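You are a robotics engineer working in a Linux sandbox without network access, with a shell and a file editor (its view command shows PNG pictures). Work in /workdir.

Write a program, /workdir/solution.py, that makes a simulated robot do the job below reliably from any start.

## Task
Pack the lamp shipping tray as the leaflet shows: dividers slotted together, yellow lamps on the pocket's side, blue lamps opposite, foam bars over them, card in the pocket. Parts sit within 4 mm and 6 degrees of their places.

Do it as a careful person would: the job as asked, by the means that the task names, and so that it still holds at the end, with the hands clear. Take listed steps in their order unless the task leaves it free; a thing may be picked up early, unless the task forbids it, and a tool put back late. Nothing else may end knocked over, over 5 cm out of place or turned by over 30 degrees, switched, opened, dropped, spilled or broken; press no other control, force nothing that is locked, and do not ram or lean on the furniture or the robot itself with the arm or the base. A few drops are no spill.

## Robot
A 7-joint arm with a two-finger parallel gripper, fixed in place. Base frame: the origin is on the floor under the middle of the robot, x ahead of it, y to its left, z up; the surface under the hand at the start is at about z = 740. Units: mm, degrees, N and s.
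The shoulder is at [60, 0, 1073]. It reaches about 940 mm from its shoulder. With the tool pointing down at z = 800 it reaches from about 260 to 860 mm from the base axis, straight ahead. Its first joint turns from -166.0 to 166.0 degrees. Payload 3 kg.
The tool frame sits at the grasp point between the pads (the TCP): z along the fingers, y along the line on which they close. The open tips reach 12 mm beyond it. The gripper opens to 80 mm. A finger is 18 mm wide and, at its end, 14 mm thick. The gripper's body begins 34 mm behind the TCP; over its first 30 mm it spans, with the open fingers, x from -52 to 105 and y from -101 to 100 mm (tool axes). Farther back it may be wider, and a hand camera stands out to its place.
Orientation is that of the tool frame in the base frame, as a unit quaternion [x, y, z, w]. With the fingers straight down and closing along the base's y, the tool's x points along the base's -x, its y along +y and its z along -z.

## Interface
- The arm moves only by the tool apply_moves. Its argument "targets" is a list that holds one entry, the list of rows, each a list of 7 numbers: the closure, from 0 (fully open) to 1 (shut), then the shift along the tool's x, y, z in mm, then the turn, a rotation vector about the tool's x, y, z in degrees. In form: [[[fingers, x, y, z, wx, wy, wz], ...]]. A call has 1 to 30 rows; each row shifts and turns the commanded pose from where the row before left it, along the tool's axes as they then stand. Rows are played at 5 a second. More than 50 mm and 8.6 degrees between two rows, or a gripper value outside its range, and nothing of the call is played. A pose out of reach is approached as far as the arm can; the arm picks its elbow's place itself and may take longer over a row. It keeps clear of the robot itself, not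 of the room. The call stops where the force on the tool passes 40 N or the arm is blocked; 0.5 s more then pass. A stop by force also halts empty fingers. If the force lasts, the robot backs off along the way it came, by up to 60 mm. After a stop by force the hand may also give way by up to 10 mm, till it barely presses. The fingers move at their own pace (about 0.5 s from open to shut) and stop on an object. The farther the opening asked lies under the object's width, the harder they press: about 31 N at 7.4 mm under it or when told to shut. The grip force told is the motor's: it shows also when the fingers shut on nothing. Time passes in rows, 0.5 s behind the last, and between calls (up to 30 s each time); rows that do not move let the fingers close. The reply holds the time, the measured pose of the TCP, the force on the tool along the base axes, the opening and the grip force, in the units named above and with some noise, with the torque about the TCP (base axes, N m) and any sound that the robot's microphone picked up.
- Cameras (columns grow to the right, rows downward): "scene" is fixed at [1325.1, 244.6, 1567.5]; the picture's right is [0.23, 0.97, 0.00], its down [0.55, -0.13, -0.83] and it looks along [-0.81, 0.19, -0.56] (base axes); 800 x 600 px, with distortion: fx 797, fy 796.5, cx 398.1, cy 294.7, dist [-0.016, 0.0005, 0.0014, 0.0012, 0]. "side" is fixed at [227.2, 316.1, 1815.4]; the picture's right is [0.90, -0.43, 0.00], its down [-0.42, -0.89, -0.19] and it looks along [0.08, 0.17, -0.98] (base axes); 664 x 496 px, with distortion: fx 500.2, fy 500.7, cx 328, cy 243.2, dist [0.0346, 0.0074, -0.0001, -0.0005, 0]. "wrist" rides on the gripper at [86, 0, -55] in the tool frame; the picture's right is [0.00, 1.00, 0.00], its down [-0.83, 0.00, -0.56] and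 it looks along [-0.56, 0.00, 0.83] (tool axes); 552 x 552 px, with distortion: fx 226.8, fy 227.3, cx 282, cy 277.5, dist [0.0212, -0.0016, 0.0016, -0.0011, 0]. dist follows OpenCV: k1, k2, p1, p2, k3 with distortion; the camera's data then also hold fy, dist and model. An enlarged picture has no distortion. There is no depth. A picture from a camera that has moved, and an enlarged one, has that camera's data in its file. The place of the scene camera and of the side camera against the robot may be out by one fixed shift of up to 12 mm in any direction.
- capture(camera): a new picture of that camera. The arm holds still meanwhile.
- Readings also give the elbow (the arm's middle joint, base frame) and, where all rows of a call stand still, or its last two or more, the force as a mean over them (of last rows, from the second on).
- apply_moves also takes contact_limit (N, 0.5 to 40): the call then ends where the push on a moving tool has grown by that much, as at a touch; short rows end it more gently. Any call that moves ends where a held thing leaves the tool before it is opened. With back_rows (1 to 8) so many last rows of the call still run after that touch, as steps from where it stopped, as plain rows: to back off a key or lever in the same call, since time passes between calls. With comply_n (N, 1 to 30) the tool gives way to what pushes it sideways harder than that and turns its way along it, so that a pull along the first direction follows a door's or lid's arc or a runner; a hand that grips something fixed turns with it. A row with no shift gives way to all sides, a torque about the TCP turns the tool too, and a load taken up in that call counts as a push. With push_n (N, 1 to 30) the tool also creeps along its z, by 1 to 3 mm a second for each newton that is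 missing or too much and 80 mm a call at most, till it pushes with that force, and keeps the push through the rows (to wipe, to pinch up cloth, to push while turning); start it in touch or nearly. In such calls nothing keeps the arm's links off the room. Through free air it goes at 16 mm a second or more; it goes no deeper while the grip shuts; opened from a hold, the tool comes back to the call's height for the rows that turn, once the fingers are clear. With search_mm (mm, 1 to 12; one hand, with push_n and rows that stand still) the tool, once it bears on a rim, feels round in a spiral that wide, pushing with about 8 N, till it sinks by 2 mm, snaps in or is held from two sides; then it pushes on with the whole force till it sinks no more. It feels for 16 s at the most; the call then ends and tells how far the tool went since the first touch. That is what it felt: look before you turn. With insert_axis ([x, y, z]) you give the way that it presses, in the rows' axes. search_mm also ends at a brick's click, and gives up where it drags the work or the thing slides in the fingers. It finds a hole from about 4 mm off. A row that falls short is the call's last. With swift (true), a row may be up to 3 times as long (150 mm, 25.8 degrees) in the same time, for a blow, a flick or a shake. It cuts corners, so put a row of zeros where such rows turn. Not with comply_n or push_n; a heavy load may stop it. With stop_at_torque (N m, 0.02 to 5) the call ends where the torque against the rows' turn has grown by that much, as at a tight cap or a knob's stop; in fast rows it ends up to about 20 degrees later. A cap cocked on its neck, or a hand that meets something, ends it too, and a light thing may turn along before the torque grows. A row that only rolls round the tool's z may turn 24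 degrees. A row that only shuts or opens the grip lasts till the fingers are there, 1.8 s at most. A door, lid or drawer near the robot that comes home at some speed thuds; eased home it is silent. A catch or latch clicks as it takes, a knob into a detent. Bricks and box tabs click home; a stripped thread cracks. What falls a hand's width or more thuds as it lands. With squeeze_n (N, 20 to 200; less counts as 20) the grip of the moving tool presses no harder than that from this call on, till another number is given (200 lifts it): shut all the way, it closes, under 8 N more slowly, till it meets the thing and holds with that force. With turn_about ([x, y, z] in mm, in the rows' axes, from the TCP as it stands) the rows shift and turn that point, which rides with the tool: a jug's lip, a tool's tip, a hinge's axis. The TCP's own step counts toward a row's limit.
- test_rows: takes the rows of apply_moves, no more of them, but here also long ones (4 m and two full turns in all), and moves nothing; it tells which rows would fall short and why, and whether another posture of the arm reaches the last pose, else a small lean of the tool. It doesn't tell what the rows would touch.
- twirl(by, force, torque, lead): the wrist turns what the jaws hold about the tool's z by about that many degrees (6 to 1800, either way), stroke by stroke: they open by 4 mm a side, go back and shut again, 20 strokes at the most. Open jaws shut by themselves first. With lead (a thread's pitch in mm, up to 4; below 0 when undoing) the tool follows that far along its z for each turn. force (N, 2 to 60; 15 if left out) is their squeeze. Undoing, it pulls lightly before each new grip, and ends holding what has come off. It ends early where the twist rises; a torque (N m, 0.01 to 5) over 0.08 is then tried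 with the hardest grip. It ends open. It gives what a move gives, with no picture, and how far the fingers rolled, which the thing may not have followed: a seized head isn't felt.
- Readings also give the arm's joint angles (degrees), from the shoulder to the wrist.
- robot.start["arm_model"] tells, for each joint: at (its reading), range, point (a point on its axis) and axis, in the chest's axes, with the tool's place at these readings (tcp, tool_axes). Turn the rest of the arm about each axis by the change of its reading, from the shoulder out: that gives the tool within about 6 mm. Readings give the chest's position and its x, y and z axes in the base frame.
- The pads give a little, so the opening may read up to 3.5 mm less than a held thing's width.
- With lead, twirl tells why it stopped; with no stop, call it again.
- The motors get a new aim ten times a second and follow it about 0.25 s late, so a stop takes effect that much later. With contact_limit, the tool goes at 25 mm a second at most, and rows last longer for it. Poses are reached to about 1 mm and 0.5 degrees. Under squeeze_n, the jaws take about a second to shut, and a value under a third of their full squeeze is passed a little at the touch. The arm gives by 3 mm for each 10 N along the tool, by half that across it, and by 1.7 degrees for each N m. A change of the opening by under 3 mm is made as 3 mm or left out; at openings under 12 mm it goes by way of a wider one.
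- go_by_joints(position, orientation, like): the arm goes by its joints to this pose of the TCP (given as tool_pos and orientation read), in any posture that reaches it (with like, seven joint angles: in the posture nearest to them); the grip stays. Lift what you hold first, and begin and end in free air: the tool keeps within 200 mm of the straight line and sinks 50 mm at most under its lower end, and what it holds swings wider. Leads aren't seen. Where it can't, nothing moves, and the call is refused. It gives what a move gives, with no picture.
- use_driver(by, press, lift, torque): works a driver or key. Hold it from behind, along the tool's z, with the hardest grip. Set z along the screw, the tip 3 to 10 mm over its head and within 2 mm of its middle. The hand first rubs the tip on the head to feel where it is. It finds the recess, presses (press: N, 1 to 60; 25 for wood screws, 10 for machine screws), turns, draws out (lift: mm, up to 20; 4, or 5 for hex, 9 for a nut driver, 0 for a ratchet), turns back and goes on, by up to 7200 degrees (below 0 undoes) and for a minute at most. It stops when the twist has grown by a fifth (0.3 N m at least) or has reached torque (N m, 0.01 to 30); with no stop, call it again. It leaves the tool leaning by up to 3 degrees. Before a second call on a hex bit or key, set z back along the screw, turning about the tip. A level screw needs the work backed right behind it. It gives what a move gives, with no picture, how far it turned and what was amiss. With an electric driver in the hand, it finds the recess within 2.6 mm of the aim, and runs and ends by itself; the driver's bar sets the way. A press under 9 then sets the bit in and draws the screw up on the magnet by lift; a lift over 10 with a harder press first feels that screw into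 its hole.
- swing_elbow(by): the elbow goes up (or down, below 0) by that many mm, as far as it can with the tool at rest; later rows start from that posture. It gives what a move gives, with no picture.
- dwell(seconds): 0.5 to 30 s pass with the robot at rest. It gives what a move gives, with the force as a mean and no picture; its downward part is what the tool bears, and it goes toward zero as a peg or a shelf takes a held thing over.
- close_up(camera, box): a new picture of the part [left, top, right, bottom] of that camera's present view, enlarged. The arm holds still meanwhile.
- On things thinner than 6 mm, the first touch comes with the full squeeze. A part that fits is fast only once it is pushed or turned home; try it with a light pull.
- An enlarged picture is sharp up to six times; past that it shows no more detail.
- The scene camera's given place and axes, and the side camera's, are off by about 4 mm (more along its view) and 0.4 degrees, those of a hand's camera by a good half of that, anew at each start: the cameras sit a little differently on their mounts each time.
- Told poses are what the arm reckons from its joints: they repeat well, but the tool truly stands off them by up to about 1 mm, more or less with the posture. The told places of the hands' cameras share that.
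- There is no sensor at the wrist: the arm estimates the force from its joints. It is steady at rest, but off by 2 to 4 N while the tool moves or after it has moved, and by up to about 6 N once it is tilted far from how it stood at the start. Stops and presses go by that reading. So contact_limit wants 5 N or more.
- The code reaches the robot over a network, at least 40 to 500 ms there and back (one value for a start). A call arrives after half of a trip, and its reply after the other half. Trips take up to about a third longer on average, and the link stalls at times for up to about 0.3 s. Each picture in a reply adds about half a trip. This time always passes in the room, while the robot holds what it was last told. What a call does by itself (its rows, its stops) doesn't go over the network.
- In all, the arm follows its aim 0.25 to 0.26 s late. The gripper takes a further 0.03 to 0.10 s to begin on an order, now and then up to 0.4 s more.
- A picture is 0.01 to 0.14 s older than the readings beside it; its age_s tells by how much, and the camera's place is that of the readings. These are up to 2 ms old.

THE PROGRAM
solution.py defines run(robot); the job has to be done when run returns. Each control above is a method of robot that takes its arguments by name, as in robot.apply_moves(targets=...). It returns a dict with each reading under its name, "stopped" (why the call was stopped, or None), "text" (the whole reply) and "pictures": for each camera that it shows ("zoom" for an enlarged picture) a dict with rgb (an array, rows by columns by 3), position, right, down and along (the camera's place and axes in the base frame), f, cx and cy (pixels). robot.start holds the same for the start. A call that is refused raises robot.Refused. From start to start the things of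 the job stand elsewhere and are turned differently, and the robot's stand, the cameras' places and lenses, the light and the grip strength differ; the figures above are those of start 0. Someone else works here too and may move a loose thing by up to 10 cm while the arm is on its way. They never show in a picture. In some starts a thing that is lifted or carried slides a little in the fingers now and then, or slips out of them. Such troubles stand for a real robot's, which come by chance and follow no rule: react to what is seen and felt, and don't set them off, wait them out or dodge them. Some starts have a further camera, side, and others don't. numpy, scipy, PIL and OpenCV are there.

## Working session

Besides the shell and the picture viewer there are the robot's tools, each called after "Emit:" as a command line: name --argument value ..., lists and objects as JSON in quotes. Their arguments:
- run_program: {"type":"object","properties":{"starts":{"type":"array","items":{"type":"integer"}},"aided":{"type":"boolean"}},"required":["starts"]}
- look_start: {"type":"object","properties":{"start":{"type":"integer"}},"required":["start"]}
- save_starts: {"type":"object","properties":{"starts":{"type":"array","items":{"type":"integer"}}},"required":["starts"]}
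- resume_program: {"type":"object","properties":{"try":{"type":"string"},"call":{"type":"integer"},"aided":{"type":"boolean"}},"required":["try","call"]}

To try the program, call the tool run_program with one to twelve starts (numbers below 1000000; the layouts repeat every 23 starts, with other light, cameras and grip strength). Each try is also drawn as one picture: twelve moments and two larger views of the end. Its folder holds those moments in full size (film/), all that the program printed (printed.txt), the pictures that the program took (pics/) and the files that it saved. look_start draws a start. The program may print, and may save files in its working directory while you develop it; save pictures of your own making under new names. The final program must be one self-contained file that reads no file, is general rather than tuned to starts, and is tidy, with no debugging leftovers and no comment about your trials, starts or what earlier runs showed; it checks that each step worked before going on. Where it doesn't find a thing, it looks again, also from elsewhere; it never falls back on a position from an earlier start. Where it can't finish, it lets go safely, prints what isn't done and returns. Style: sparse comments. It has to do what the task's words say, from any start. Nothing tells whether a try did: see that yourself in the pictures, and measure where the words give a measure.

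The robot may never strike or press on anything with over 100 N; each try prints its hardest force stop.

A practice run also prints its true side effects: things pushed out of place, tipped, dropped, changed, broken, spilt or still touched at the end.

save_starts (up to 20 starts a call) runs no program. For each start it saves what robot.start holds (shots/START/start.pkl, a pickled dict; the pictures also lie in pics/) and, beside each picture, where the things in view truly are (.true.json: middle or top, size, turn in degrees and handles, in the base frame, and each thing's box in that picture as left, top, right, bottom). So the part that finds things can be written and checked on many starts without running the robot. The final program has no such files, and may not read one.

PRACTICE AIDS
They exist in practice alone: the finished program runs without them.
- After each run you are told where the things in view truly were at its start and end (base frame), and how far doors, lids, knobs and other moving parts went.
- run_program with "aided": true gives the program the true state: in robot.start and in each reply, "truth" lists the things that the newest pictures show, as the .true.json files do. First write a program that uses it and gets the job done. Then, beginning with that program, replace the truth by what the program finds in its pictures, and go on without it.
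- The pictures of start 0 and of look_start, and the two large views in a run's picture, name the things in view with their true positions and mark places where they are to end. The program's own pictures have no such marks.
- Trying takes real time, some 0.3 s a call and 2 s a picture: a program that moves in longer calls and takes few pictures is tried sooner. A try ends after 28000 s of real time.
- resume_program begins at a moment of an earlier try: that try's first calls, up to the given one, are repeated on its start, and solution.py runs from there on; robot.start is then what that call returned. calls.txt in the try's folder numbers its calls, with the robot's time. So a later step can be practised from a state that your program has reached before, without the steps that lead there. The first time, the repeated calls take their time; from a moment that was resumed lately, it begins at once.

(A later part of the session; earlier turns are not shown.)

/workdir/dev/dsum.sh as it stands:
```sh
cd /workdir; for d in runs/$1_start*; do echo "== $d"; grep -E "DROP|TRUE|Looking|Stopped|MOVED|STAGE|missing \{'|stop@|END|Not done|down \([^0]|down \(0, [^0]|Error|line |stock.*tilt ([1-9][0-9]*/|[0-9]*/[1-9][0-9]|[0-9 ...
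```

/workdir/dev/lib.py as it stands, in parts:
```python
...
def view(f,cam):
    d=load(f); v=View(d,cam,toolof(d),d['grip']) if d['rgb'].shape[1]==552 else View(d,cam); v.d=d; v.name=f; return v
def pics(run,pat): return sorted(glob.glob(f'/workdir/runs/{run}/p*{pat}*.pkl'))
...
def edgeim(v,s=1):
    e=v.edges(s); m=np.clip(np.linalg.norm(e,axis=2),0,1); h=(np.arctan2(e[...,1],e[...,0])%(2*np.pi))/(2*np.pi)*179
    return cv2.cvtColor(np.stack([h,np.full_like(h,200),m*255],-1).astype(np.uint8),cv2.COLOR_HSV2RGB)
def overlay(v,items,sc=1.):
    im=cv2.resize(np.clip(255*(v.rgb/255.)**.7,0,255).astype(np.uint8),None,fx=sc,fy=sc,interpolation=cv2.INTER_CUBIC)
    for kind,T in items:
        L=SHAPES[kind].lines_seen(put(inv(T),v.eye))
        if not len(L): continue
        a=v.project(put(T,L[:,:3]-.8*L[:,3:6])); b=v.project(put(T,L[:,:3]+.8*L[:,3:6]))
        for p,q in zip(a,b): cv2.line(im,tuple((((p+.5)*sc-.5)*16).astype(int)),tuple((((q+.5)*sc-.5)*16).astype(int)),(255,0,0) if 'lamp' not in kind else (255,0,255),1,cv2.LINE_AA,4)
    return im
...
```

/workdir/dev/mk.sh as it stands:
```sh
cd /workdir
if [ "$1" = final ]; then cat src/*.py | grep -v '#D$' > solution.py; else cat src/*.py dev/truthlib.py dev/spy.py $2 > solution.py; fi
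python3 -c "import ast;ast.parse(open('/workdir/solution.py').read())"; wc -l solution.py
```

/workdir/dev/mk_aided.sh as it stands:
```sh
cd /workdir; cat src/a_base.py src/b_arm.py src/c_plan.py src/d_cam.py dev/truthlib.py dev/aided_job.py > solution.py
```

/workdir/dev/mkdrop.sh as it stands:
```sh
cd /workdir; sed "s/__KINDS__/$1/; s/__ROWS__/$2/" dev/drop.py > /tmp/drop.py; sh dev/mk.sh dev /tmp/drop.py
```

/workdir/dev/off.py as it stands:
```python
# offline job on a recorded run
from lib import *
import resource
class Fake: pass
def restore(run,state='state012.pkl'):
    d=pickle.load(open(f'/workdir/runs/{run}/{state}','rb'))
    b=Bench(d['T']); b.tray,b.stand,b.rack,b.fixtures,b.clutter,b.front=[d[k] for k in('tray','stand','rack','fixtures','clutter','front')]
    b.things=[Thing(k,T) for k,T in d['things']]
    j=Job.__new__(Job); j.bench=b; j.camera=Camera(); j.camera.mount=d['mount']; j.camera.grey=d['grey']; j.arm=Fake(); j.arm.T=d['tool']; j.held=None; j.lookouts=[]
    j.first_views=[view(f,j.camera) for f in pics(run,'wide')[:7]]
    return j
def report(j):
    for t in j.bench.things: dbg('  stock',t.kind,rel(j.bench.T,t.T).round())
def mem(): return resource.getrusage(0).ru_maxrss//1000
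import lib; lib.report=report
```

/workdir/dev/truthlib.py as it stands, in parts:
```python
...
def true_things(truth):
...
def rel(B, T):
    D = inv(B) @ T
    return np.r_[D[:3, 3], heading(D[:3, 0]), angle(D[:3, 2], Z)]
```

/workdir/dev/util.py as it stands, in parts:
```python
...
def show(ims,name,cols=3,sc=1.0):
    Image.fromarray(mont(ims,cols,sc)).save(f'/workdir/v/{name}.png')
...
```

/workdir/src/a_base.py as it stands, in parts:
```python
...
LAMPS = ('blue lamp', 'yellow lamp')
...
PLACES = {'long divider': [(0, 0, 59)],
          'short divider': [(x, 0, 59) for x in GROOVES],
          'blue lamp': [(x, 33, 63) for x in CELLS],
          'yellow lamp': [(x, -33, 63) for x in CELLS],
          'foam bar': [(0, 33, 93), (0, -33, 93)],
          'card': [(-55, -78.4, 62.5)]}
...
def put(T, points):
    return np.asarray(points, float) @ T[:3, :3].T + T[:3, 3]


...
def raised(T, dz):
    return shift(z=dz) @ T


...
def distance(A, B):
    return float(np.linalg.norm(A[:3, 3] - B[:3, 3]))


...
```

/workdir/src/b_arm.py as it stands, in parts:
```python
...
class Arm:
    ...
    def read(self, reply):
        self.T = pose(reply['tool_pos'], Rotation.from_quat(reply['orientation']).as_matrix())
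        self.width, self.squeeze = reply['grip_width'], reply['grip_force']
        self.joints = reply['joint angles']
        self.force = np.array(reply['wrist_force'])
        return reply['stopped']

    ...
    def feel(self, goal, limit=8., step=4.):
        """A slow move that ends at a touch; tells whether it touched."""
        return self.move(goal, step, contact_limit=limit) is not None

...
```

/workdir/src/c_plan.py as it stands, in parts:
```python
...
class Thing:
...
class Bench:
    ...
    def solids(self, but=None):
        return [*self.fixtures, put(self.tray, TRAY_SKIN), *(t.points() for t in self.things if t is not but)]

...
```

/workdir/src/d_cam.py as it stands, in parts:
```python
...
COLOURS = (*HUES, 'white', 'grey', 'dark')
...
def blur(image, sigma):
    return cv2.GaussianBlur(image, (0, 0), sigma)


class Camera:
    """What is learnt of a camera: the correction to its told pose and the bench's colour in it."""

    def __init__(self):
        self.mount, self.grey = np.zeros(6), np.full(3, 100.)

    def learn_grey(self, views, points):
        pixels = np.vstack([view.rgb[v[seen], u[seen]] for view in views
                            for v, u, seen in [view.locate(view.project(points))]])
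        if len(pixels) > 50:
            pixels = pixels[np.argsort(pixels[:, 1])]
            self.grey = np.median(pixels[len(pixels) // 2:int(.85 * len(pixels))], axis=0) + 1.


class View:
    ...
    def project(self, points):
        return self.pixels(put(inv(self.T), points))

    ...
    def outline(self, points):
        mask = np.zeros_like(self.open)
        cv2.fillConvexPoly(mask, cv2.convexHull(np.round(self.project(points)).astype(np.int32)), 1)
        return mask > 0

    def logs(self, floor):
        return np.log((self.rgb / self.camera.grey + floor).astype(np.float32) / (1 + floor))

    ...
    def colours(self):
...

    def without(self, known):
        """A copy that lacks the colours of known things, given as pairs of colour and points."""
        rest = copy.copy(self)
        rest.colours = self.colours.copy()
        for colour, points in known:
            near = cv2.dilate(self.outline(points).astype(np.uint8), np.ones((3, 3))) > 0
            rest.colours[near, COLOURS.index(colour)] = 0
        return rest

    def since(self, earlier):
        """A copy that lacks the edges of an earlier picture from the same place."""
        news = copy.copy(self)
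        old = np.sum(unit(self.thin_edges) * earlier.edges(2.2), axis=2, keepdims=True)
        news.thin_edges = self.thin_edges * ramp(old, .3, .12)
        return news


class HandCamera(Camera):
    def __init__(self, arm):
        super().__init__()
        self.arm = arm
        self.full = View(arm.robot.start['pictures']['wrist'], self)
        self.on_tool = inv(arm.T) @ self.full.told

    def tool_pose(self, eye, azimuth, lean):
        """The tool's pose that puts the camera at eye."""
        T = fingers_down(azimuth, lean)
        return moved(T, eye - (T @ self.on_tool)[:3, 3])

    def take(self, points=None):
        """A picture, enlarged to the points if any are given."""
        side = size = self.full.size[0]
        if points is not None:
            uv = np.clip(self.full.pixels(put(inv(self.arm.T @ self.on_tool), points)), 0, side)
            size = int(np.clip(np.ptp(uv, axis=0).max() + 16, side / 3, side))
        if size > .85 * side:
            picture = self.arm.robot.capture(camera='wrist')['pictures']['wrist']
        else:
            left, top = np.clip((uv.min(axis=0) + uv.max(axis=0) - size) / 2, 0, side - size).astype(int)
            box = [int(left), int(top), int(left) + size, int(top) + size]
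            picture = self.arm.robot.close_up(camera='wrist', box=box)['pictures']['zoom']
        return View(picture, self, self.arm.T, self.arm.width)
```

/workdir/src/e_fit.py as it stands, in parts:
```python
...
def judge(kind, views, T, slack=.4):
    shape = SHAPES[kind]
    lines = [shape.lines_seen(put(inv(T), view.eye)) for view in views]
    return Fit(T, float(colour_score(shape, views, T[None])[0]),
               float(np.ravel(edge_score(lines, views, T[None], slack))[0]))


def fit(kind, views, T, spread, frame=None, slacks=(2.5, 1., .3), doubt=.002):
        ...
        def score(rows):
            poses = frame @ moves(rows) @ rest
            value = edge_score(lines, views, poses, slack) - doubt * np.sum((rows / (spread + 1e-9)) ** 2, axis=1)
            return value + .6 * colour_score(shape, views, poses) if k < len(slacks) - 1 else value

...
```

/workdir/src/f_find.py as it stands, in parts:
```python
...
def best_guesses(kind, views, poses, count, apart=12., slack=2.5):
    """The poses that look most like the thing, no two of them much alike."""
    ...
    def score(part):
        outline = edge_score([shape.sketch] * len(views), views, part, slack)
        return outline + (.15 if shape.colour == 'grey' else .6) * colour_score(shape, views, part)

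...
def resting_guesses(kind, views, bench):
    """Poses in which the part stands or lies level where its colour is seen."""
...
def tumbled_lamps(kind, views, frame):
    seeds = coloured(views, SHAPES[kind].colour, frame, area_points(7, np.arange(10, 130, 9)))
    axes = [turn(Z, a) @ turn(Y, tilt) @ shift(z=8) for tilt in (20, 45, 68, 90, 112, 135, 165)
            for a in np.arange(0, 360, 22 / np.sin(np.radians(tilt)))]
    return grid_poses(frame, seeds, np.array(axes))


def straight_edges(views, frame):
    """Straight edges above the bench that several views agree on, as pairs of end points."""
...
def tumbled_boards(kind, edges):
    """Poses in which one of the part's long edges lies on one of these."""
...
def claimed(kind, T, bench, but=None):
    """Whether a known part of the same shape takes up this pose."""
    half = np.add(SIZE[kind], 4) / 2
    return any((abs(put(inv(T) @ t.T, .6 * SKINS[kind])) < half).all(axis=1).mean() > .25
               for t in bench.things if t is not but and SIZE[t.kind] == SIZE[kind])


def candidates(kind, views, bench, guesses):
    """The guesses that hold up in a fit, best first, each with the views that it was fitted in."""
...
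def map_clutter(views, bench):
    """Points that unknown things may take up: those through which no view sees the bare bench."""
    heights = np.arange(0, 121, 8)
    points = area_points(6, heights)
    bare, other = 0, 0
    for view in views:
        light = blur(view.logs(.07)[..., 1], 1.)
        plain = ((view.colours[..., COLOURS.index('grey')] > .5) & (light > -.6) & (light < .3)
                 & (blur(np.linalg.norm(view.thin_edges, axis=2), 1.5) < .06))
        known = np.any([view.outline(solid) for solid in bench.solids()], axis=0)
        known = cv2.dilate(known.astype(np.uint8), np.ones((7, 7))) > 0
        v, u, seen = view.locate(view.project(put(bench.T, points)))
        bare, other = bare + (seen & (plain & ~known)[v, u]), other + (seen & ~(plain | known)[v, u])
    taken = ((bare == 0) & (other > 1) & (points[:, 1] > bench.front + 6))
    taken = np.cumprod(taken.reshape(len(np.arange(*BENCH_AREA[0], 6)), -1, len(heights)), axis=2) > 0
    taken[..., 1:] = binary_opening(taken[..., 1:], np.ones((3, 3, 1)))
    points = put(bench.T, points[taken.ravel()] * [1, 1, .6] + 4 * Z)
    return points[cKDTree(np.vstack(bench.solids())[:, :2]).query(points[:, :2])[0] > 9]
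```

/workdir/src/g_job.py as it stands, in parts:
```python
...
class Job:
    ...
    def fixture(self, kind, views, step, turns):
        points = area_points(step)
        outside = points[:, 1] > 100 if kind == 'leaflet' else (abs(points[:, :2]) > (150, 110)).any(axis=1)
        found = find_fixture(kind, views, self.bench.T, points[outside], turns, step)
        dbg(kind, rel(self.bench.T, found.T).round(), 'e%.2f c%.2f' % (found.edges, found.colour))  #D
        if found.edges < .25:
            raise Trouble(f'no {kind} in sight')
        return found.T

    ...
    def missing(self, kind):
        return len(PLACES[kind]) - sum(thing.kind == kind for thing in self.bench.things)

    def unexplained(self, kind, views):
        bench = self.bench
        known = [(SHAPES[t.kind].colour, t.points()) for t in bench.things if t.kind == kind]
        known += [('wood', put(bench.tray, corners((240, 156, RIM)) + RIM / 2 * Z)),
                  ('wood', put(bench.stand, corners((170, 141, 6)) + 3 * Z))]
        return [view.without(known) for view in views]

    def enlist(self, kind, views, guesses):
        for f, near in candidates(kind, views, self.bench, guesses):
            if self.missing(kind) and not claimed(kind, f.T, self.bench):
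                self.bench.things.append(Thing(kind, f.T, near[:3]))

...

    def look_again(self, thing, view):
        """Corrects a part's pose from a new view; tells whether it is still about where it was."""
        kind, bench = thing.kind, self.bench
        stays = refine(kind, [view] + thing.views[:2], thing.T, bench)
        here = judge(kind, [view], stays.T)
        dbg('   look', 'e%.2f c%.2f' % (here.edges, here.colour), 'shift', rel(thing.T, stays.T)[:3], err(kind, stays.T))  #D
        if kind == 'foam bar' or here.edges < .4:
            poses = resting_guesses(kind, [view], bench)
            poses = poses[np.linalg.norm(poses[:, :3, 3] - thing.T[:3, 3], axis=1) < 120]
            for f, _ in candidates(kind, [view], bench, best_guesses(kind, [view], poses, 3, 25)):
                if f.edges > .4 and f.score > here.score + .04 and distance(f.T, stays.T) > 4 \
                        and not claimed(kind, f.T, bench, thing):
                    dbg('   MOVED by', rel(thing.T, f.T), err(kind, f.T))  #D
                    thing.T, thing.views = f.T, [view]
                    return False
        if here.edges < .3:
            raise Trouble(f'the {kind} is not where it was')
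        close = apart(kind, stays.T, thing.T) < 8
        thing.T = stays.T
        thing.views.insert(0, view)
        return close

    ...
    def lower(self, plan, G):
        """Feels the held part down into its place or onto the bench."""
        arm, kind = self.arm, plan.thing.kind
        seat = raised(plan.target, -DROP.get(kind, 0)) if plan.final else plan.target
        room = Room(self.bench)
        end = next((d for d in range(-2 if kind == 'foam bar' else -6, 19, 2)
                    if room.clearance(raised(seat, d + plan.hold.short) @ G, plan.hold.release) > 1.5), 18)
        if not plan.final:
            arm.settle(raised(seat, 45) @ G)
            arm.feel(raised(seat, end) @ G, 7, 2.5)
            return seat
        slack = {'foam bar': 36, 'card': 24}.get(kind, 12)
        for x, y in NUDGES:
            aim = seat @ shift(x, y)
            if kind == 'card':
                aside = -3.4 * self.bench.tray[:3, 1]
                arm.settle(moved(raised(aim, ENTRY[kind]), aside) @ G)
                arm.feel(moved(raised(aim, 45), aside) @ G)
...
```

```bash
cd /workdir; sh dev/dsum.sh 014
```

```text
== runs/014_start1
 stock long divider [361. -44. 2. 92. 90.] err[0.5 0.2 0. ] tilt 90/90
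long divider STAGE cost 111 G [108.5 7.5 -0. ] [ -0. -127. -127.] from [361. -44. 2. 92. 90.] to [ 260. -259. 2. 25. 90.] [call 43 p12 t53
DROP long divider row 11 at [356. -74. 157.]
 stock long divider [ 301. -134. 18. 56. 93.] err[-0.7 -0.4 -0.4] tilt 93/95
 TRUE long divider [ 302. -134. 18. 56.] 95
long divider STAGE cost 123 G [-42.1 7.2 -0.1] [ -0. -128. -126.] from [ 301. -134. 18. 56. 93.] to [ 380. -258. 2. -25. 90.] [call 86 p21 t133
DROP short divider row 5 at [235. -18. 192.]
DROP short divider row 6 at [213. -73. 193.]
DROP short divider row 4 at [211. -96. 192.]
 down (2.5, 0) aim -6 touched height 35.4 [ 0.7 -1.4 1.3] 3.1
 down (-2.5, 0) aim -6 touched height 7.1 [-0.5 -0.4 0.3] 3.1
Not done: blue lamp, yellow lamp, foam bar, card
END [call 347 p63 t524
== runs/014_start15
DROP long divider row 7 at [303. 6. 192.]
DROP short divider row 6 at [213. -15. 194.]
DROP short divider row 11 at [ 30. -37. 193.]
 stock short divider [ 65. -22. 83. -89. 90.] err[ 0.2 -0.3 2.3] tilt 90/90
 TRUE short divider [ 65. -22. 81. 91.] 90
short divider STAGE cost 109 G [17.7 7.5 -0. ] [-90. -0. -0.] from [ 65. -22. 83. -89. 90.] to [ 240. -258. 2. 70. 90.] [call 229 p45 t369
 stop@247: stopped in row 20: the force on the tool passed its limit at 40 N (the [0.5 2.1 3. ]
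DROP short divider row 6 at [ 246. -310. 238.]
 stock short divider [ 12. 19. 52. -180. 30.] err[-41.5 18.9 -6.4] tilt 30/0
 TRUE short divider [ 424. -490. -739. 117.] 90
Looking again: no short divider within reach [call 321 p60 t535
Not done: short divider, blue lamp, yellow lamp, foam bar, card
END [call 321 p60 t535
== runs/014_start16
DROP long divider row 11 at [168. -27. 192.]
 stock long divider [191. -39. 49. -98. 12.] err[-0.2 0.2 0.9] tilt 12/11
 TRUE long divider [191. -39. 48. 82.] 11
DROP short divider row 11 at [ 55. -46. 193.]
 stock short divider [-37. -16. 111. -0. 149.] err[-90.4 -10.1 26.5] tilt 149/9
 stock card [177. -50. 44. 90. 0.] err[-0.9 0.1 1. ] tilt 0/3
 TRUE short divider [53. -6. 84. 89.] 9
Looking again: no short divider within reach [call 154 p33 t226
Not done: short divider, blue lamp, yellow lamp, foam bar, card
END [call 154 p33 t226
== runs/014_start17
DROP long divider row 5 at [346. 4. 193.]
DROP short divider row 11 at [ 56. 14. 191.]
 stock short divider [-39. 9. 60. 180. 160.] err[-140.1 32.2 -21.6] tilt 160/88
 TRUE short divider [101. -23. 82. 78.] 88
Looking again: no short divider within reach [call 163 p33 t232
Not done: short divider, blue lamp, yellow lamp, foam bar, card
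END [call 163 p33 t232
```

```bash
cd /workdir; grep -v "^       " runs/014_start15/printed.txt | grep -B6 -A10 "stop@247" | cut -c1-190; sed -n '244,250p' runs/014_start15/calls.txt | cut -c1-200;  grep  "^       short" runs/014_start16/printed.txt | tail -17;  grep -v "^       " runs/014_start1/printed.txt | grep -B8 -A4 "down (2.5" | cut -c1-190
```

```text
  TRUE short divider [ 65. -22.  81.  91.] 90
short divider STAGE cost 109 G [17.7  7.5 -0. ] [-90.  -0.  -0.] from [ 65. -22.  83. -89.  90.] to [ 240. -258.    2.   70.   90.] [call 229 p45 t369 real 290 cpu 104 620MB]
   look e0.64 c0.74 shift [ 0.1  0.3 -0.1] err[ 0.3 -0.4  2.6] tilt 90/90
   look e0.80 c0.78 shift [ 0.1 -0.4  0.1] err[ 0.1 -0.4  2.2] tilt 90/90
   gripped 49.0 22.0 off [0.4 0.1 0.2]  [ 63.  23. -19. 135.  30.  14. -28.]
   in hand err[-0.2  0.5  1.9] tilt 90/89
   stop@247: stopped in row 20: the force on the tool passed its limit at 40 N (the [0.5 2.1 3. ]
   rests e0.74 c0.66 [-0.6  0.8  1.3 -0.2  0.2] err[ 0.8 -0.4  1.8] tilt 90/90 true err[-0.2  0.6  0.9] tilt 90/90
short divider packs cost 44 G [44.  0. 22.] [-0. 12.  0.] from [212. -51.  31. -90.   0.] to [ 54.   0.  59. -90.   0.] [call 251 p48 t434 real 311 cpu 106 620MB]
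   look e0.61 c0.38 shift [ 0.3 -0.2  0. ] err[ 0.3 -0.5  0.9] tilt 0/0
   look e0.57 c0.37 shift [ 0.8 -0.   0. ] err[0.3 0.3 0.9] tilt 0/0
   gripped 3.5 22.1 off [-0.4 -0.7  0. ]  [ 15.  25.   9. 139.  10.   6. -32.]
   in hand err[ 0.1 -0.1  1.2] tilt 0/0
   down (0, 0) aim -6 touched height 0.4 [-0.1  0.9  1.1] 3.5
   seated e0.44 c0.38 [ 0.2 -0.8  0.   0.1  0. ]
   rests e0.44 c0.38 [ 0.2 -0.8  0.   0.1  0. ] err[-0.2  0.1  0.9] tilt 0/0 true err[0.6 0.4 0.9] tilt 0/0
short divider packs cost 55 G [44.  0. 22.] [-0. 12.  0.] from [ 241. -260.    3. -110.   90.] to [  0.   0.  59. -90.   0.] [call 272 p51 t471 real 327 cpu 106 620MB]
244 423.2 s apply_moves
245 424.1 s apply_moves
246 425.1 s apply_moves
247 429.7 s apply_moves
248 431.0 s apply_moves
249 433.0 s apply_moves
250 434.1 s apply_moves
       short divider [66.  0. 59. 92.  0.] e0.30 c0.72
       short divider [-52.   1.  59.  92.   0.] e0.19 c0.50
       short divider [184. -53.  31.  91.   0.] e0.20 c0.16
       short divider [-2.  0. 59. 89.  0.] e0.18 c0.52
       short divider [246. -50.  31.  90.   1.] e0.51 c0.74
       short divider [-18.  -0.  59. 180.   0.] e0.40 c-0.05
       short divider [ -4.  -4.  47.   3. 165.] e0.19 c0.34
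       short divider [ -35.   -9.   57. -180.  160.] e0.30 c0.44
       short divider [-37. -16. 111.  -0. 149.] e0.35 c0.66
       short divider [ 4.  8. 56. -4. 15.] e0.24 c0.39
       short divider [-34.  -8.  61.  -1.  19.] e0.35 c0.36
       short divider [14. -0. 59. -0.  0.] e0.38 c0.06
       short divider [-47.   0.  59. 180.   0.] e0.47 c-0.05
       short divider [-54. -16. 111.  -0.  31.] e0.34 c0.57
       short divider [-22.  17.  58. 180. 147.] e0.33 c0.54
       short divider [-2. -0. 59. -0.  0.] e0.41 c0.01
       short divider [ -6. -17. 114.   0. 147.] e0.31 c0.62
  stock card [179. -50.  44.  90.   0.] err[-0.7 -0.   0.5] tilt 0/0
  missing {} front -274.5 [call 316 p60 t471 real 338 cpu 118 520MB]
short divider packs cost 42 G [44.  0. 22.] [-0. 12.  0.] from [212. -51.  31. -90.   0.] to [ 54.   0.  59. -90.   0.] [call 316 p60 t471 real 338 cpu 118 520MB]
   look e0.60 c0.38 shift [1.7 0.1 0. ] err[-0.9  1.3  0. ] tilt 0/0
   look e0.54 c0.34 shift [ 0.4 -0.1  0. ] err[-0.9  1.7  0. ] tilt 0/0
   gripped 3.1 39.5 off [ 0.6 -0.2 -0.1]  [ 44.  26. -14. 135.  51.  12. -63.]
   in hand err[-0.6  2.1  4.1] tilt 0/4
   down (0, 0) aim -6 touched height 34.7 [ 0.7 -0.5  2.8] 3.1
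   down (2.5, 0) aim -6 touched height 35.4 [ 0.7 -1.4  1.3] 3.1
   down (-2.5, 0) aim -6 touched height 7.1 [-0.5 -0.4  0.3] 3.1
   seated e0.35 c0.38 [-1.7 -0.2  0.   0.1  0. ]
   rests e0.35 c0.38 [-1.7 -0.2  0.   0.1  0. ] err[-0.3  2.4  0. ] tilt 0/0 true err[-0.1  0.6  0. ] tilt 0/0
Not done: blue lamp, yellow lamp, foam bar, card
```

```bash
cd /workdir/dev; cat >> off.py <<'E'
def case(run,n):
    """job and the seven wide views that end before picture n, with the state of that moment"""
    j=restore(run,'state%03d.pkl'%n)
    vs=[view(pics(run,'%03d_wide'%k)[0],j.camera) for k in range(n-7,n)]
    tr=true_things(sum([v.d['truth'] for v in vs],[]))
    return j,vs,tr
E
cat > p5.py <<'E'
from off import *
ims=[]
for run,n in (('014_start16',33),('014_start17',33)):
    j,vs,tr=case(run,n)
    for k in (0,4,6):
        v=vs[k]; nw=v.since(j.first_views[k])
        c=v.project(put(j.bench.T,(40,0,70))).astype(int); x0,y0=np.clip(c-110,0,552-220)
        ims+= [cv2.resize(im[y0:y0+220,x0:x0+220],None,fx=1.4,fy=1.4,interpolation=cv2.INTER_CUBIC) for im in (overlay(v,[]),edgeim(nw))]
show(ims,'a',6,.8)
E
python3 p5.py
```

```text
(no output)
```

View /workdir/v/a.png

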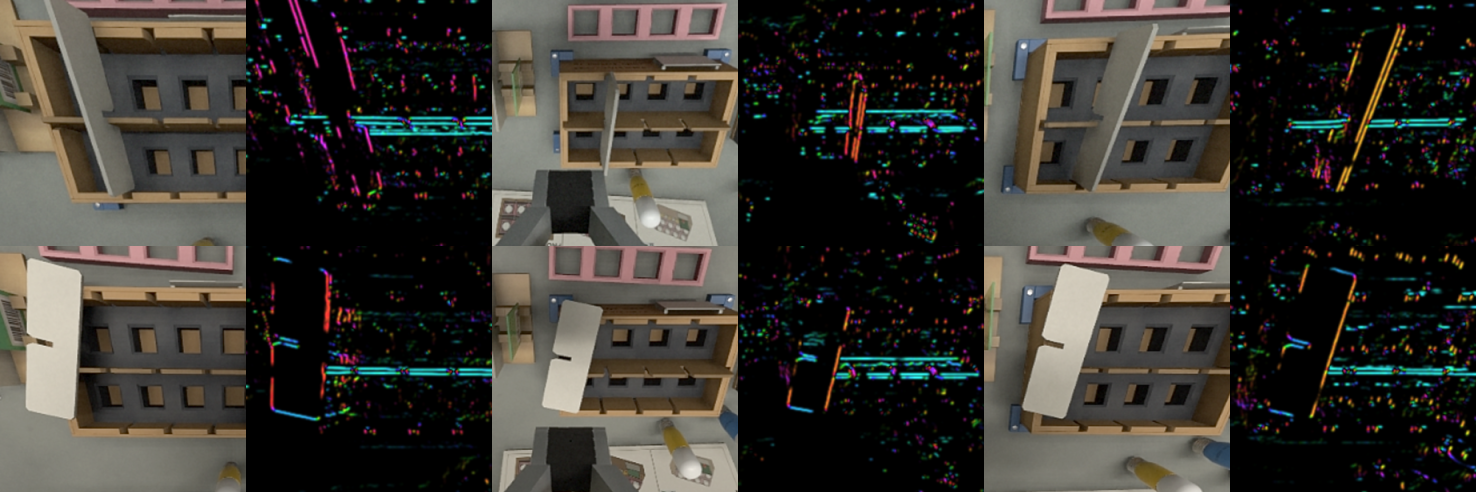

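```bash
cd /workdir; python3 - <<'E'
s=open('src/d_cam.py').read()
a=s.index("    def without(self"); b=s.index("class HandCamera")
s=s[:a]+'''    def without(self, known):
        """A copy that lacks the colours of known things, given as pairs of colour and points."""
        rest = copy.copy(self)
        rest.colours = self.colours.copy()
        for colour, points in known:
            rest.colours[grown(self.outline(points), 3), COLOURS.index(colour)] = 0
        return rest

    def since(self, earlier):
        """A copy with only those colours and edges that an earlier picture from the same place lacks."""
        now, old = (blur(view.logs(.14), 1.) for view in (self, earlier))
        around = np.ones((3, 3))
        change = np.maximum(now - cv2.dilate(old, around), cv2.erode(old, around) - now).max(axis=2)
        changed = binary_opening(change > .05, around)
        news = copy.copy(self)
        news.colours = self.colours * grown(changed, 3)[..., None]
        news.thin_edges = self.thin_edges * grown(changed, 9)[..., None]
        return news


'''+s[b:]
s=s.replace('''class Camera:''','''def grown(mask, size):
    return cv2.dilate(mask.astype(np.uint8), np.ones((size, size))) > 0


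class Camera:''')
open('src/d_cam.py','w').write(s)
s=open('src/f_find.py').read()
s=s.replace("(.15 if shape.colour == 'grey' else .6) * colour_score",".6 * colour_score")
s=s.replace('''        known = np.any([view.outline(solid) for solid in bench.solids()], axis=0)
        known = cv2.dilate(known.astype(np.uint8), np.ones((7, 7))) > 0
''','''        known = grown(np.any([view.outline(solid) for solid in bench.solids()], axis=0), 7)
''')
open('src/f_find.py','w').write(s)
s=open('src/g_job.py').read()
a=s.index("    def enlist"); b=s.index("    def look_again")
s=s[:a]+'''    def enlist(self, kind, fits, least):
        for f, near in sorted(fits, key=lambda pair: -pair[0].score):
            if f.edges > least and self.missing(kind) and not claimed(kind, f.T, self.bench):
                self.bench.things.append(Thing(kind, f.T, near[:3]))

    def find(self, kind, views):
        """Finds the parts of a kind: first those that rest level, then any that have tumbled."""
        bench, rest = self.bench, self.unexplained(kind, views)
        poses = resting_guesses(kind, rest, bench)
        fits = candidates(kind, views, bench, best_guesses(kind, rest, poses, self.missing(kind) + 4, 25))
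        self.enlist(kind, fits, .4)
        if not self.missing(kind):
            return
        if kind == 'short divider' and self.first_views:
            views = [view.since(first) for view, first in zip(views, self.first_views)]
        rest = self.unexplained(kind, views)
        if kind in LAMPS:
            poses = tumbled_lamps(kind, rest, bench.T)
        else:
            rest = [view.since(first) for view, first in zip(rest, self.first_views)] or rest
            poses = tumbled_boards(kind, straight_edges(rest, bench.T))
        self.enlist(kind, fits + candidates(kind, views, bench, best_guesses(kind, rest, poses, 12)), .3)

    def take_stock(self, views):
        """Finds every part that is not in its place yet."""
        bench = self.bench
        loose = [thing for kind in PLACES for thing in bench.loose(kind)]
        bench.things = [thing for thing in bench.things if thing not in loose]
        for kind in filter(self.missing, PLACES):
            self.find(kind, views)
        bench.clutter = map_clutter(views, bench)
        report(self)  #D

'''+s[b:]
s=s.replace("range(-2 if kind == 'foam bar' else -6, 19, 2)","range(-3, 19, 2)").replace("arm.feel(raised(seat, end) @ G, 7, 2.5)","arm.feel(raised(seat, max(end, -1.5)) @ G, 7, 2.5)")
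open('src/g_job.py','w').write(s)
E
cd dev; cat > p6.py <<'E'
from off import *
# re-find the parts of one kind in recorded surveys
kind=sys.argv[1]
for a in sys.argv[2:]:
    run,n=a.split(':'); j,vs,tr=case(run,int(n)); b=j.bench
    b.things=[t for t in b.things if t not in b.loose(kind)]
    t=time.time(); j.find(kind,vs)
    print(a,'%.0fs'%(time.time()-t),'missing',j.missing(kind))
    for th in b.loose(kind):
        c=min([x for x in tr if x.kind==kind],key=lambda x:distance(x.T,th.T)); f=judge(kind,th.views,th.T)
        if th.tilt>2 or distance(c.T,th.T)>3: print('   ',rel(b.T,th.T).round(),'e%.2f c%.2f'%(f.edges,f.colour),'true',rel(b.T,c.T)[:4].round(),c.raw['tilt'])
E
DBG=1 python3 p6.py "short divider" 014_start16:33 014_start17:33 014_start15:45 014_start15:60 | cut -c1-120
```

```text
       short divider [245. -50.  31.  90.   0.] e0.50 c0.72
       short divider [212. -50.  31.  90.   0.] e0.54 c0.61
       short divider [66.  0. 59. 92.  0.] e0.30 c0.72
       short divider [-52.   1.  59.  92.   0.] e0.19 c0.50
       short divider [-2.  0. 59. 89.  0.] e0.18 c0.52
       short divider [184. -53.  31.  91.   0.] e0.20 c0.16
       short divider [331. -34.  31.  90.   0.] e0.16 c0.75
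       short divider [ 53.  -5.  85. -92.   9.] e0.59 c0.80
       short divider [-37. -16. 111.  -0. 149.] e0.34 c0.63
       short divider [-33. 268.  73. 175. 127.] e0.32 c0.56
       short divider [ -69.  280.   69. -176.   62.] e0.32 c0.57
       short divider [-47. 265.  75. 172. 131.] e0.32 c0.48
       short divider [ -10.  -92.   31. -180.   26.] e0.31 c0.49
       short divider [ -7. 271.  71.  -6. 123.] e0.33 c0.60
       short divider [ 53.  -5.  85. -92.   9.] e0.59 c0.80
       short divider [-83. 280.  69. 177. 120.] e0.32 c0.60
       short divider [-27. 300. 137.  86.  69.] e0.44 c0.62
       short divider [-54. -16. 111.  -0.  31.] e0.34 c0.55
       short divider [ 67.  -5.  88. -91.  33.] e0.43 c0.64
014_start16:33 17s missing 0
    [ 53.  -5.  85. -92.   9.] e0.59 c0.76 true [53. -6. 84. 89.] 9
       short divider [245. -51.  31.  90.   0.] e0.51 c0.65
       short divider [212. -51.  31.  90.   0.] e0.54 c0.52
       short divider [55. -4. 59. 88.  0.] e0.22 c0.50
       short divider [-48.  -4.  59.  90.   0.] e0.20 c0.45
       short divider [-3.  2. 59. 89.  0.] e0.21 c0.52
       short divider [166. -32.  31.  90.   0.] e0.21 c0.33
       short divider [185. -53.  31.  90.   0.] e0.19 c0.17
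       short divider [ 102.  -24.   83. -102.   88.] e0.69 c0.90
       short divider [102. -24.  83.  78.  87.] e0.55 c0.90
       short divider [ 102.  -24.   83. -102.   88.] e0.69 c0.90
       short divider [ 102.  -24.   83. -102.   87.] e0.69 c0.90
       short divider [  98.  -41.   79. -102.   88.] e0.35 c0.76
       short divider [ 102.  -24.   83. -102.   89.] e0.69 c0.90
       short divider [ 106.   -7.   86. -102.   88.] e0.35 c0.78
       short divider [  88.  -26.  105. -102.   27.] e0.25 c0.83
       short divider [103. -26.  92.  78.  65.] e0.34 c0.87
       short divider [ 102.  -23.   82. -102.   81.] e0.59 c0.90
       short divider [-7.  4.  1. -0.  4.] e0.35 c0.64
       short divider [ 102.  -24.   83. -102.   87.] e0.69 c0.90
014_start17:33 15s missing 0
    [ 102.  -24.   83. -102.   88.] e0.70 c0.89 true [101. -23.  82.  78.] 88
       short divider [212. -51.  31.  90.   0.] e0.52 c0.51
       short divider [-53.  -2.  59.  90.   0.] e0.56 c0.74
       short divider [-8.  4. 59. 90.  0.] e0.21 c0.45
       short divider [67. -5. 59. 87.  0.] e0.12 c0.79
       short divider [156. -48.  31.  92.   7.] e0.20 c0.47
       short divider [241. -22.  31.  91.   0.] e0.08 c0.32
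       short divider [ 65. -22.  83. -89.  90.] e0.68 c0.88
       short divider [ 65. -22.  83. -89.  90.] e0.68 c0.88
       short divider [ 65. -22.  83. -89.  91.] e0.68 c0.87
       short divider [ 65.  -5.  86. -89.  90.] e0.38 c0.80
       short divider [ 65. -22.  83. -89.  90.] e0.68 c0.88
       short divider [ 62. -19.  74. -89.  63.] e0.38 c0.85
       short divider [ 55. -27. 102. -89. 145.] e0.26 c0.82
       short divider [ 65. -22.  84.  91.  89.] e0.57 c0.88
       short divider [ 65. -40.  80. -89.  90.] e0.33 c0.84
       short divider [ 66. -66.  75. -89.  90.] e0.27 c0.73
       short divider [ 74. -18.  67. -88. 140.] e0.39 c0.82
       short divider [ 233. -124.   25.    2.  180.] e0.21 c0.61
014_start15:45 15s missing 0
    [ 65. -22.  83. -89.  90.] e0.67 c0.86 true [ 65. -22.  81.  91.] 90
       short divider [-54.   4.  59.  90.   0.] e0.54 c0.71
       short divider [54. -1. 59. 90.  0.] e0.53 c0.75
       short divider [-8.  3. 59. 90.  0.] e0.19 c0.49
       short divider [185. -21.  31.  90.   0.] e0.17 c0.29
       short divider [184. -76.  31.  88.   0.] e0.20 c0.17
       short divider [ -8. -86.  93. 180.  18.] e0.33 c0.12
       short divider [ -38.  -88.   94. -180.  166.] e0.35 c0.38
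       short divider [-20. -86.  93.   0. 162.] e0.35 c0.22
       short divider [ 10. -86.  93. 180.  18.] e0.32 c0.12
       short divider [-132. -262.   -4.   -8.  155.] e0.28 c0.60
       short divider [-27. -89.  85. 180.  19.] e0.31 c0.17
       short divider [ 236. -124.   31.   -0.    7.] e0.31 c0.13
       short divider [ -60.  -86.   94. -180.  161.] e0.28 c0.27
       short divider [-130. -258.   -2.   -8.   17.] e0.32 c0.30
       short divider [-137. -255.   45.   -8.    2.] e0.21 c0.73
       short divider [ -25. -109.   27.    0.   62.] e0.34 c0.43
       short divider [ -40. -108.   25.    2.  123.] e0.29 c0.58
014_start15:60 14s missing 0
    [ -25. -109.   27.    0.   62.] e0.36 c0.53 true [-55.   0.  58.  90.] 0
```

```bash
cd /workdir; sed -i 's/best_guesses(kind, rest, poses, 12)), .3)/best_guesses(kind, rest, poses, 12)), .35)/' src/g_job.py; sh dev/mkdrop.sh "('blue lamp', 'yellow lamp')" "(5, 15)"; rm -rf runs/012_start{7,10,14} runs/00[1-6]*/p*.pkl
```

```text
1855 solution.py
```

Emit:
run_program --starts '[8,18,19,20]' --aided true

```text
start 8: the program ran to its end; ended at 649 s after 369 calls; force stops 0; side effects: none; picture: runs/015_start8/film.png
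truly, at the start (base frame, mm): long divider middle [774.0, 122.0, 765.0], turned 39.0 degrees; short divider middle [709.0, 239.0, 771.0], turned 45.0 degrees; short divider middle [732.0, 216.0, 771.0], turned 45.0 degrees; short divider middle [755.0, 192.0, 771.0], turned 45.0 degrees; green batch card middle [685.0, 262.0, 783.0], turned 45.0 degrees; yellow stick lamp middle [284.0, 564.0, 797.0], turned -60.0 degrees; yellow stick lamp middle [590.0, 611.0, 797.0], turned -108.0 degrees; yellow stick lamp middle [541.0, 296.0, 797.0], turned 141.0 degrees; yellow stick lamp middle [517.0, 658.0, 772.0], turned 125.0 degrees; pink foam bar middle [379.0, 324.0, 749.0], turned -56.0 degrees; blue stick lamp middle [359.0, 675.0, 797.0], turned -68.0 degrees; blue stick lamp middle [422.0, 403.0, 797.0], turned -143.0 degrees; blue stick lamp middle [175.0, 558.0, 797.0], turned -84.0 degrees; blue stick lamp middle [459.0, 783.0, 797.0], turned -116.0 degrees; pink foam bar middle [587.0, 137.0, 749.0], turned -46.0 degrees; yellow lead middle [215.0, 660.0, 743.0]
truly, at the end (base frame, mm): long divider middle [594.0, 425.0, 799.0], turned 135.0 degrees; short divider middle [633.0, 387.0, 799.0], turned 45.0 degrees; short divider middle [594.0, 425.0, 799.0], turned 45.0 degrees; short divider middle [556.0, 463.0, 799.0], turned 45.0 degrees; green batch card middle [685.0, 262.0, 783.0], turned 45.0 degrees; yellow stick lamp middle [270.0, 657.0, 755.0], turned 124.0 degrees; yellow stick lamp middle [629.0, 345.0, 803.0], turned -48.0 degrees; yellow stick lamp middle [449.0, 344.0, 756.0], turned 149.0 degrees; yellow stick lamp middle [517.0, 658.0, 772.0], turned 125.0 degrees; pink foam bar middle [364.0, 316.0, 749.0], turned -65.0 degrees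; blue stick lamp middle [561.0, 505.0, 803.0], turned -71.0 degrees; blue stick lamp middle [637.0, 429.0, 803.0], turned -142.0 degrees; blue stick lamp middle [287.0, 632.0, 755.0], turned -58.0 degrees; blue stick lamp middle [491.0, 815.0, 754.0], turned -31.0 degrees; pink foam bar middle [587.0, 137.0, 749.0], turned -46.0 degrees; lamp shipping tray middle [592.0, 422.0, 775.0], turned -45.0 degrees

start 18: the program ran to its end; ended at 711 s after 428 calls; force stops 0; side effects: none; picture: runs/015_start18/film.png
truly, at the start (base frame, mm): long divider middle [648.0, 212.0, 765.0], turned 32.0 degrees; short divider middle [602.0, 345.0, 771.0], turned 45.0 degrees; short divider middle [626.0, 322.0, 771.0], turned 45.0 degrees; short divider middle [649.0, 298.0, 771.0], turned 45.0 degrees; green batch card middle [579.0, 368.0, 783.0], turned 45.0 degrees; yellow stick lamp middle [102.0, 681.0, 797.0], turned -133.0 degrees; yellow stick lamp middle [288.0, 616.0, 805.0], turned -45.0 degrees; yellow stick lamp middle [332.0, 660.0, 805.0], turned -45.0 degrees; yellow stick lamp middle [352.0, 839.0, 797.0], turned 150.0 degrees; pink foam bar middle [332.0, 391.0, 749.0], turned 142.0 degrees; blue stick lamp middle [235.0, 772.0, 797.0], turned -8.0 degrees; blue stick lamp middle [169.0, 742.0, 797.0], turned -122.0 degrees; blue stick lamp middle [440.0, 738.0, 797.0], turned -84.0 degrees; blue stick lamp middle [169.0, 535.0, 797.0], turned 43.0 degrees; pink foam bar middle [390.0, 442.0, 749.0], turned -46.0 degrees; remote middle [645.0, 112.0, 748.0], turned -48.0 degrees
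truly, at the end (base frame, mm): long divider middle [488.0, 530.0, 799.0], turned 135.0 degrees; short divider middle [526.0, 491.0, 799.0], turned 45.0 degrees; short divider middle [488.0, 530.0, 799.0], turned 45.0 degrees; short divider middle [450.0, 568.0, 799.0], turned 45.0 degrees; green batch card middle [579.0, 368.0, 783.0], turned 45.0 degrees; yellow stick lamp middle [308.0, 560.0, 755.0], turned -43.0 degrees; yellow stick lamp middle [498.0, 710.0, 756.0], turned 41.0 degrees; yellow stick lamp middle [530.0, 534.0, 803.0], turned -45.0 degrees; yellow stick lamp middle [521.0, 449.0, 803.0], turned -105.0 degrees; pink foam bar middle [327.0, 382.0, 749.0], turned 150.0 degrees; blue stick lamp middle [395.0, 660.0, 755.0], turned -42.0 degrees; blue stick lamp middle [455.0, 611.0, 803.0], turned -123.0 degrees; blue stick lamp middle [440.0, 738.0, 797.0], turned -84.0 degrees; blue stick lamp middle [401.0, 580.0, 821.0], turned 74.0 degrees; pink foam bar middle [376.0, 413.0, 749.0], turned -29.0 degrees; splitter middle [793.0, 260.0, 748.0], turned -41.0 degrees

start 19: the program ran to its end; ended at 860 s after 552 calls; force stops 0; side effects: none; picture: runs/015_start19/film.png
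truly, at the start (base frame, mm): long divider middle [741.0, 231.0, 765.0], turned 53.0 degrees; short divider middle [638.0, 310.0, 771.0], turned 45.0 degrees; short divider middle [661.0, 286.0, 771.0], turned 45.0 degrees; short divider middle [684.0, 263.0, 771.0], turned 45.0 degrees; green batch card middle [614.0, 333.0, 783.0], turned 45.0 degrees; yellow stick lamp middle [211.0, 511.0, 797.0], turned -115.0 degrees; yellow stick lamp middle [286.0, 754.0, 797.0], turned -111.0 degrees; yellow stick lamp middle [276.0, 458.0, 797.0], turned 125.0 degrees; yellow stick lamp middle [412.0, 824.0, 797.0], turned 173.0 degrees; pink foam bar middle [368.0, 331.0, 749.0], turned -48.0 degrees; blue stick lamp middle [233.0, 583.0, 805.0], turned -45.0 degrees; blue stick lamp middle [533.0, 667.0, 797.0], turned -11.0 degrees; blue stick lamp middle [110.0, 613.0, 797.0], turned 79.0 degrees; blue stick lamp middle [453.0, 719.0, 797.0], turned -77.0 degrees; pink foam bar middle [431.0, 402.0, 749.0], turned -45.0 degrees; lamp shipping tray middle [521.0, 492.0, 775.0], turned -45.0 degrees
truly, at the end (base frame, mm): long divider middle [524.0, 493.0, 799.0], turned 135.0 degrees; short divider middle [562.0, 456.0, 799.0], turned 45.0 degrees; short divider middle [524.0, 494.0, 799.0], turned 45.0 degrees; short divider middle [485.0, 532.0, 799.0], turned 45.0 degrees; green batch card middle [614.0, 333.0, 783.0], turned 45.0 degrees; yellow stick lamp middle [520.0, 451.0, 803.0], turned -35.0 degrees; yellow stick lamp middle [444.0, 528.0, 803.0], turned -126.0 degrees; yellow stick lamp middle [481.0, 490.0, 803.0], turned -83.0 degrees; yellow stick lamp middle [501.0, 865.0, 755.0], turned 148.0 degrees; pink foam bar middle [368.0, 331.0,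 749.0], turned -48.0 degrees; blue stick lamp middle [200.0, 665.0, 754.0], turned 18.0 degrees; blue stick lamp middle [565.0, 499.0, 803.0], turned 124.0 degrees; blue stick lamp middle [490.0, 575.0, 803.0], turned 79.0 degrees; blue stick lamp middle [604.0, 461.0, 803.0], turned 43.0 degrees; pink foam bar middle [443.0, 387.0, 749.0], turned -48.0 degrees; lamp shipping tray middle [521.0, 491.0, 775.0], turned -45.0 degrees

start 20: the program ran to its end; ended at 894 s after 530 calls; force stops 0; side effects: none; picture: runs/015_start20/film.png
truly, at the start (base frame, mm): long divider middle [739.0, 281.0, 765.0], turned 41.0 degrees; short divider middle [602.0, 345.0, 771.0], turned 45.0 degrees; short divider middle [626.0, 322.0, 771.0], turned 45.0 degrees; short divider middle [649.0, 298.0, 771.0], turned 45.0 degrees; green batch card middle [579.0, 368.0, 783.0], turned 45.0 degrees; yellow stick lamp middle [244.0, 572.0, 805.0], turned -45.0 degrees; yellow stick lamp middle [213.0, 725.0, 797.0], turned 94.0 degrees; yellow stick lamp middle [103.0, 626.0, 797.0], turned 79.0 degrees; yellow stick lamp middle [429.0, 798.0, 797.0], turned -27.0 degrees; pink foam bar middle [383.0, 334.0, 749.0], turned -34.0 degrees; blue stick lamp middle [353.0, 837.0, 797.0], turned -17.0 degrees; blue stick lamp middle [136.0, 711.0, 797.0], turned 29.0 degrees; blue stick lamp middle [270.0, 802.0, 797.0], turned -24.0 degrees; blue stick lamp middle [150.0, 545.0, 797.0], turned -106.0 degrees; pink foam bar middle [395.0, 438.0, 749.0], turned -45.0 degrees; lamp shipping tray middle [485.0, 528.0, 775.0], turned -45.0 degrees
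truly, at the end (base frame, mm): long divider middle [487.0, 530.0, 799.0], turned 135.0 degrees; short divider middle [525.0, 492.0, 799.0], turned 45.0 degrees; short divider middle [487.0, 530.0, 799.0], turned 45.0 degrees; short divider middle [450.0, 569.0, 799.0], turned 45.0 degrees; green batch card middle [579.0, 368.0, 783.0], turned 45.0 degrees; yellow stick lamp middle [567.0, 496.0, 803.0], turned -90.0 degrees; yellow stick lamp middle [406.0, 564.0, 803.0], turned -173.0 degrees; yellow stick lamp middle [289.0, 482.0, 756.0], turned 99.0 degrees; yellow stick lamp middle [521.0, 449.0, 803.0], turned -87.0 degrees; pink foam bar middle [383.0, 334.0, 749.0], turned -34.0 degrees; blue stick lamp middle [-146.0, 789.0, 755.0], turned -4.0 degrees; blue stick lamp middle [530.0, 534.0, 803.0], turned 29.0 degrees; blue stick lamp middle [374.0, 635.0, 756.0], turned 128.0 degrees; blue stick lamp middle [453.0, 611.0, 803.0], turned -103.0 degrees; pink foam bar middle [421.0, 406.0, 749.0], turned -48.0 degrees; lamp shipping tray middle [484.0, 527.0, 775.0], turned -45.0 degrees
```

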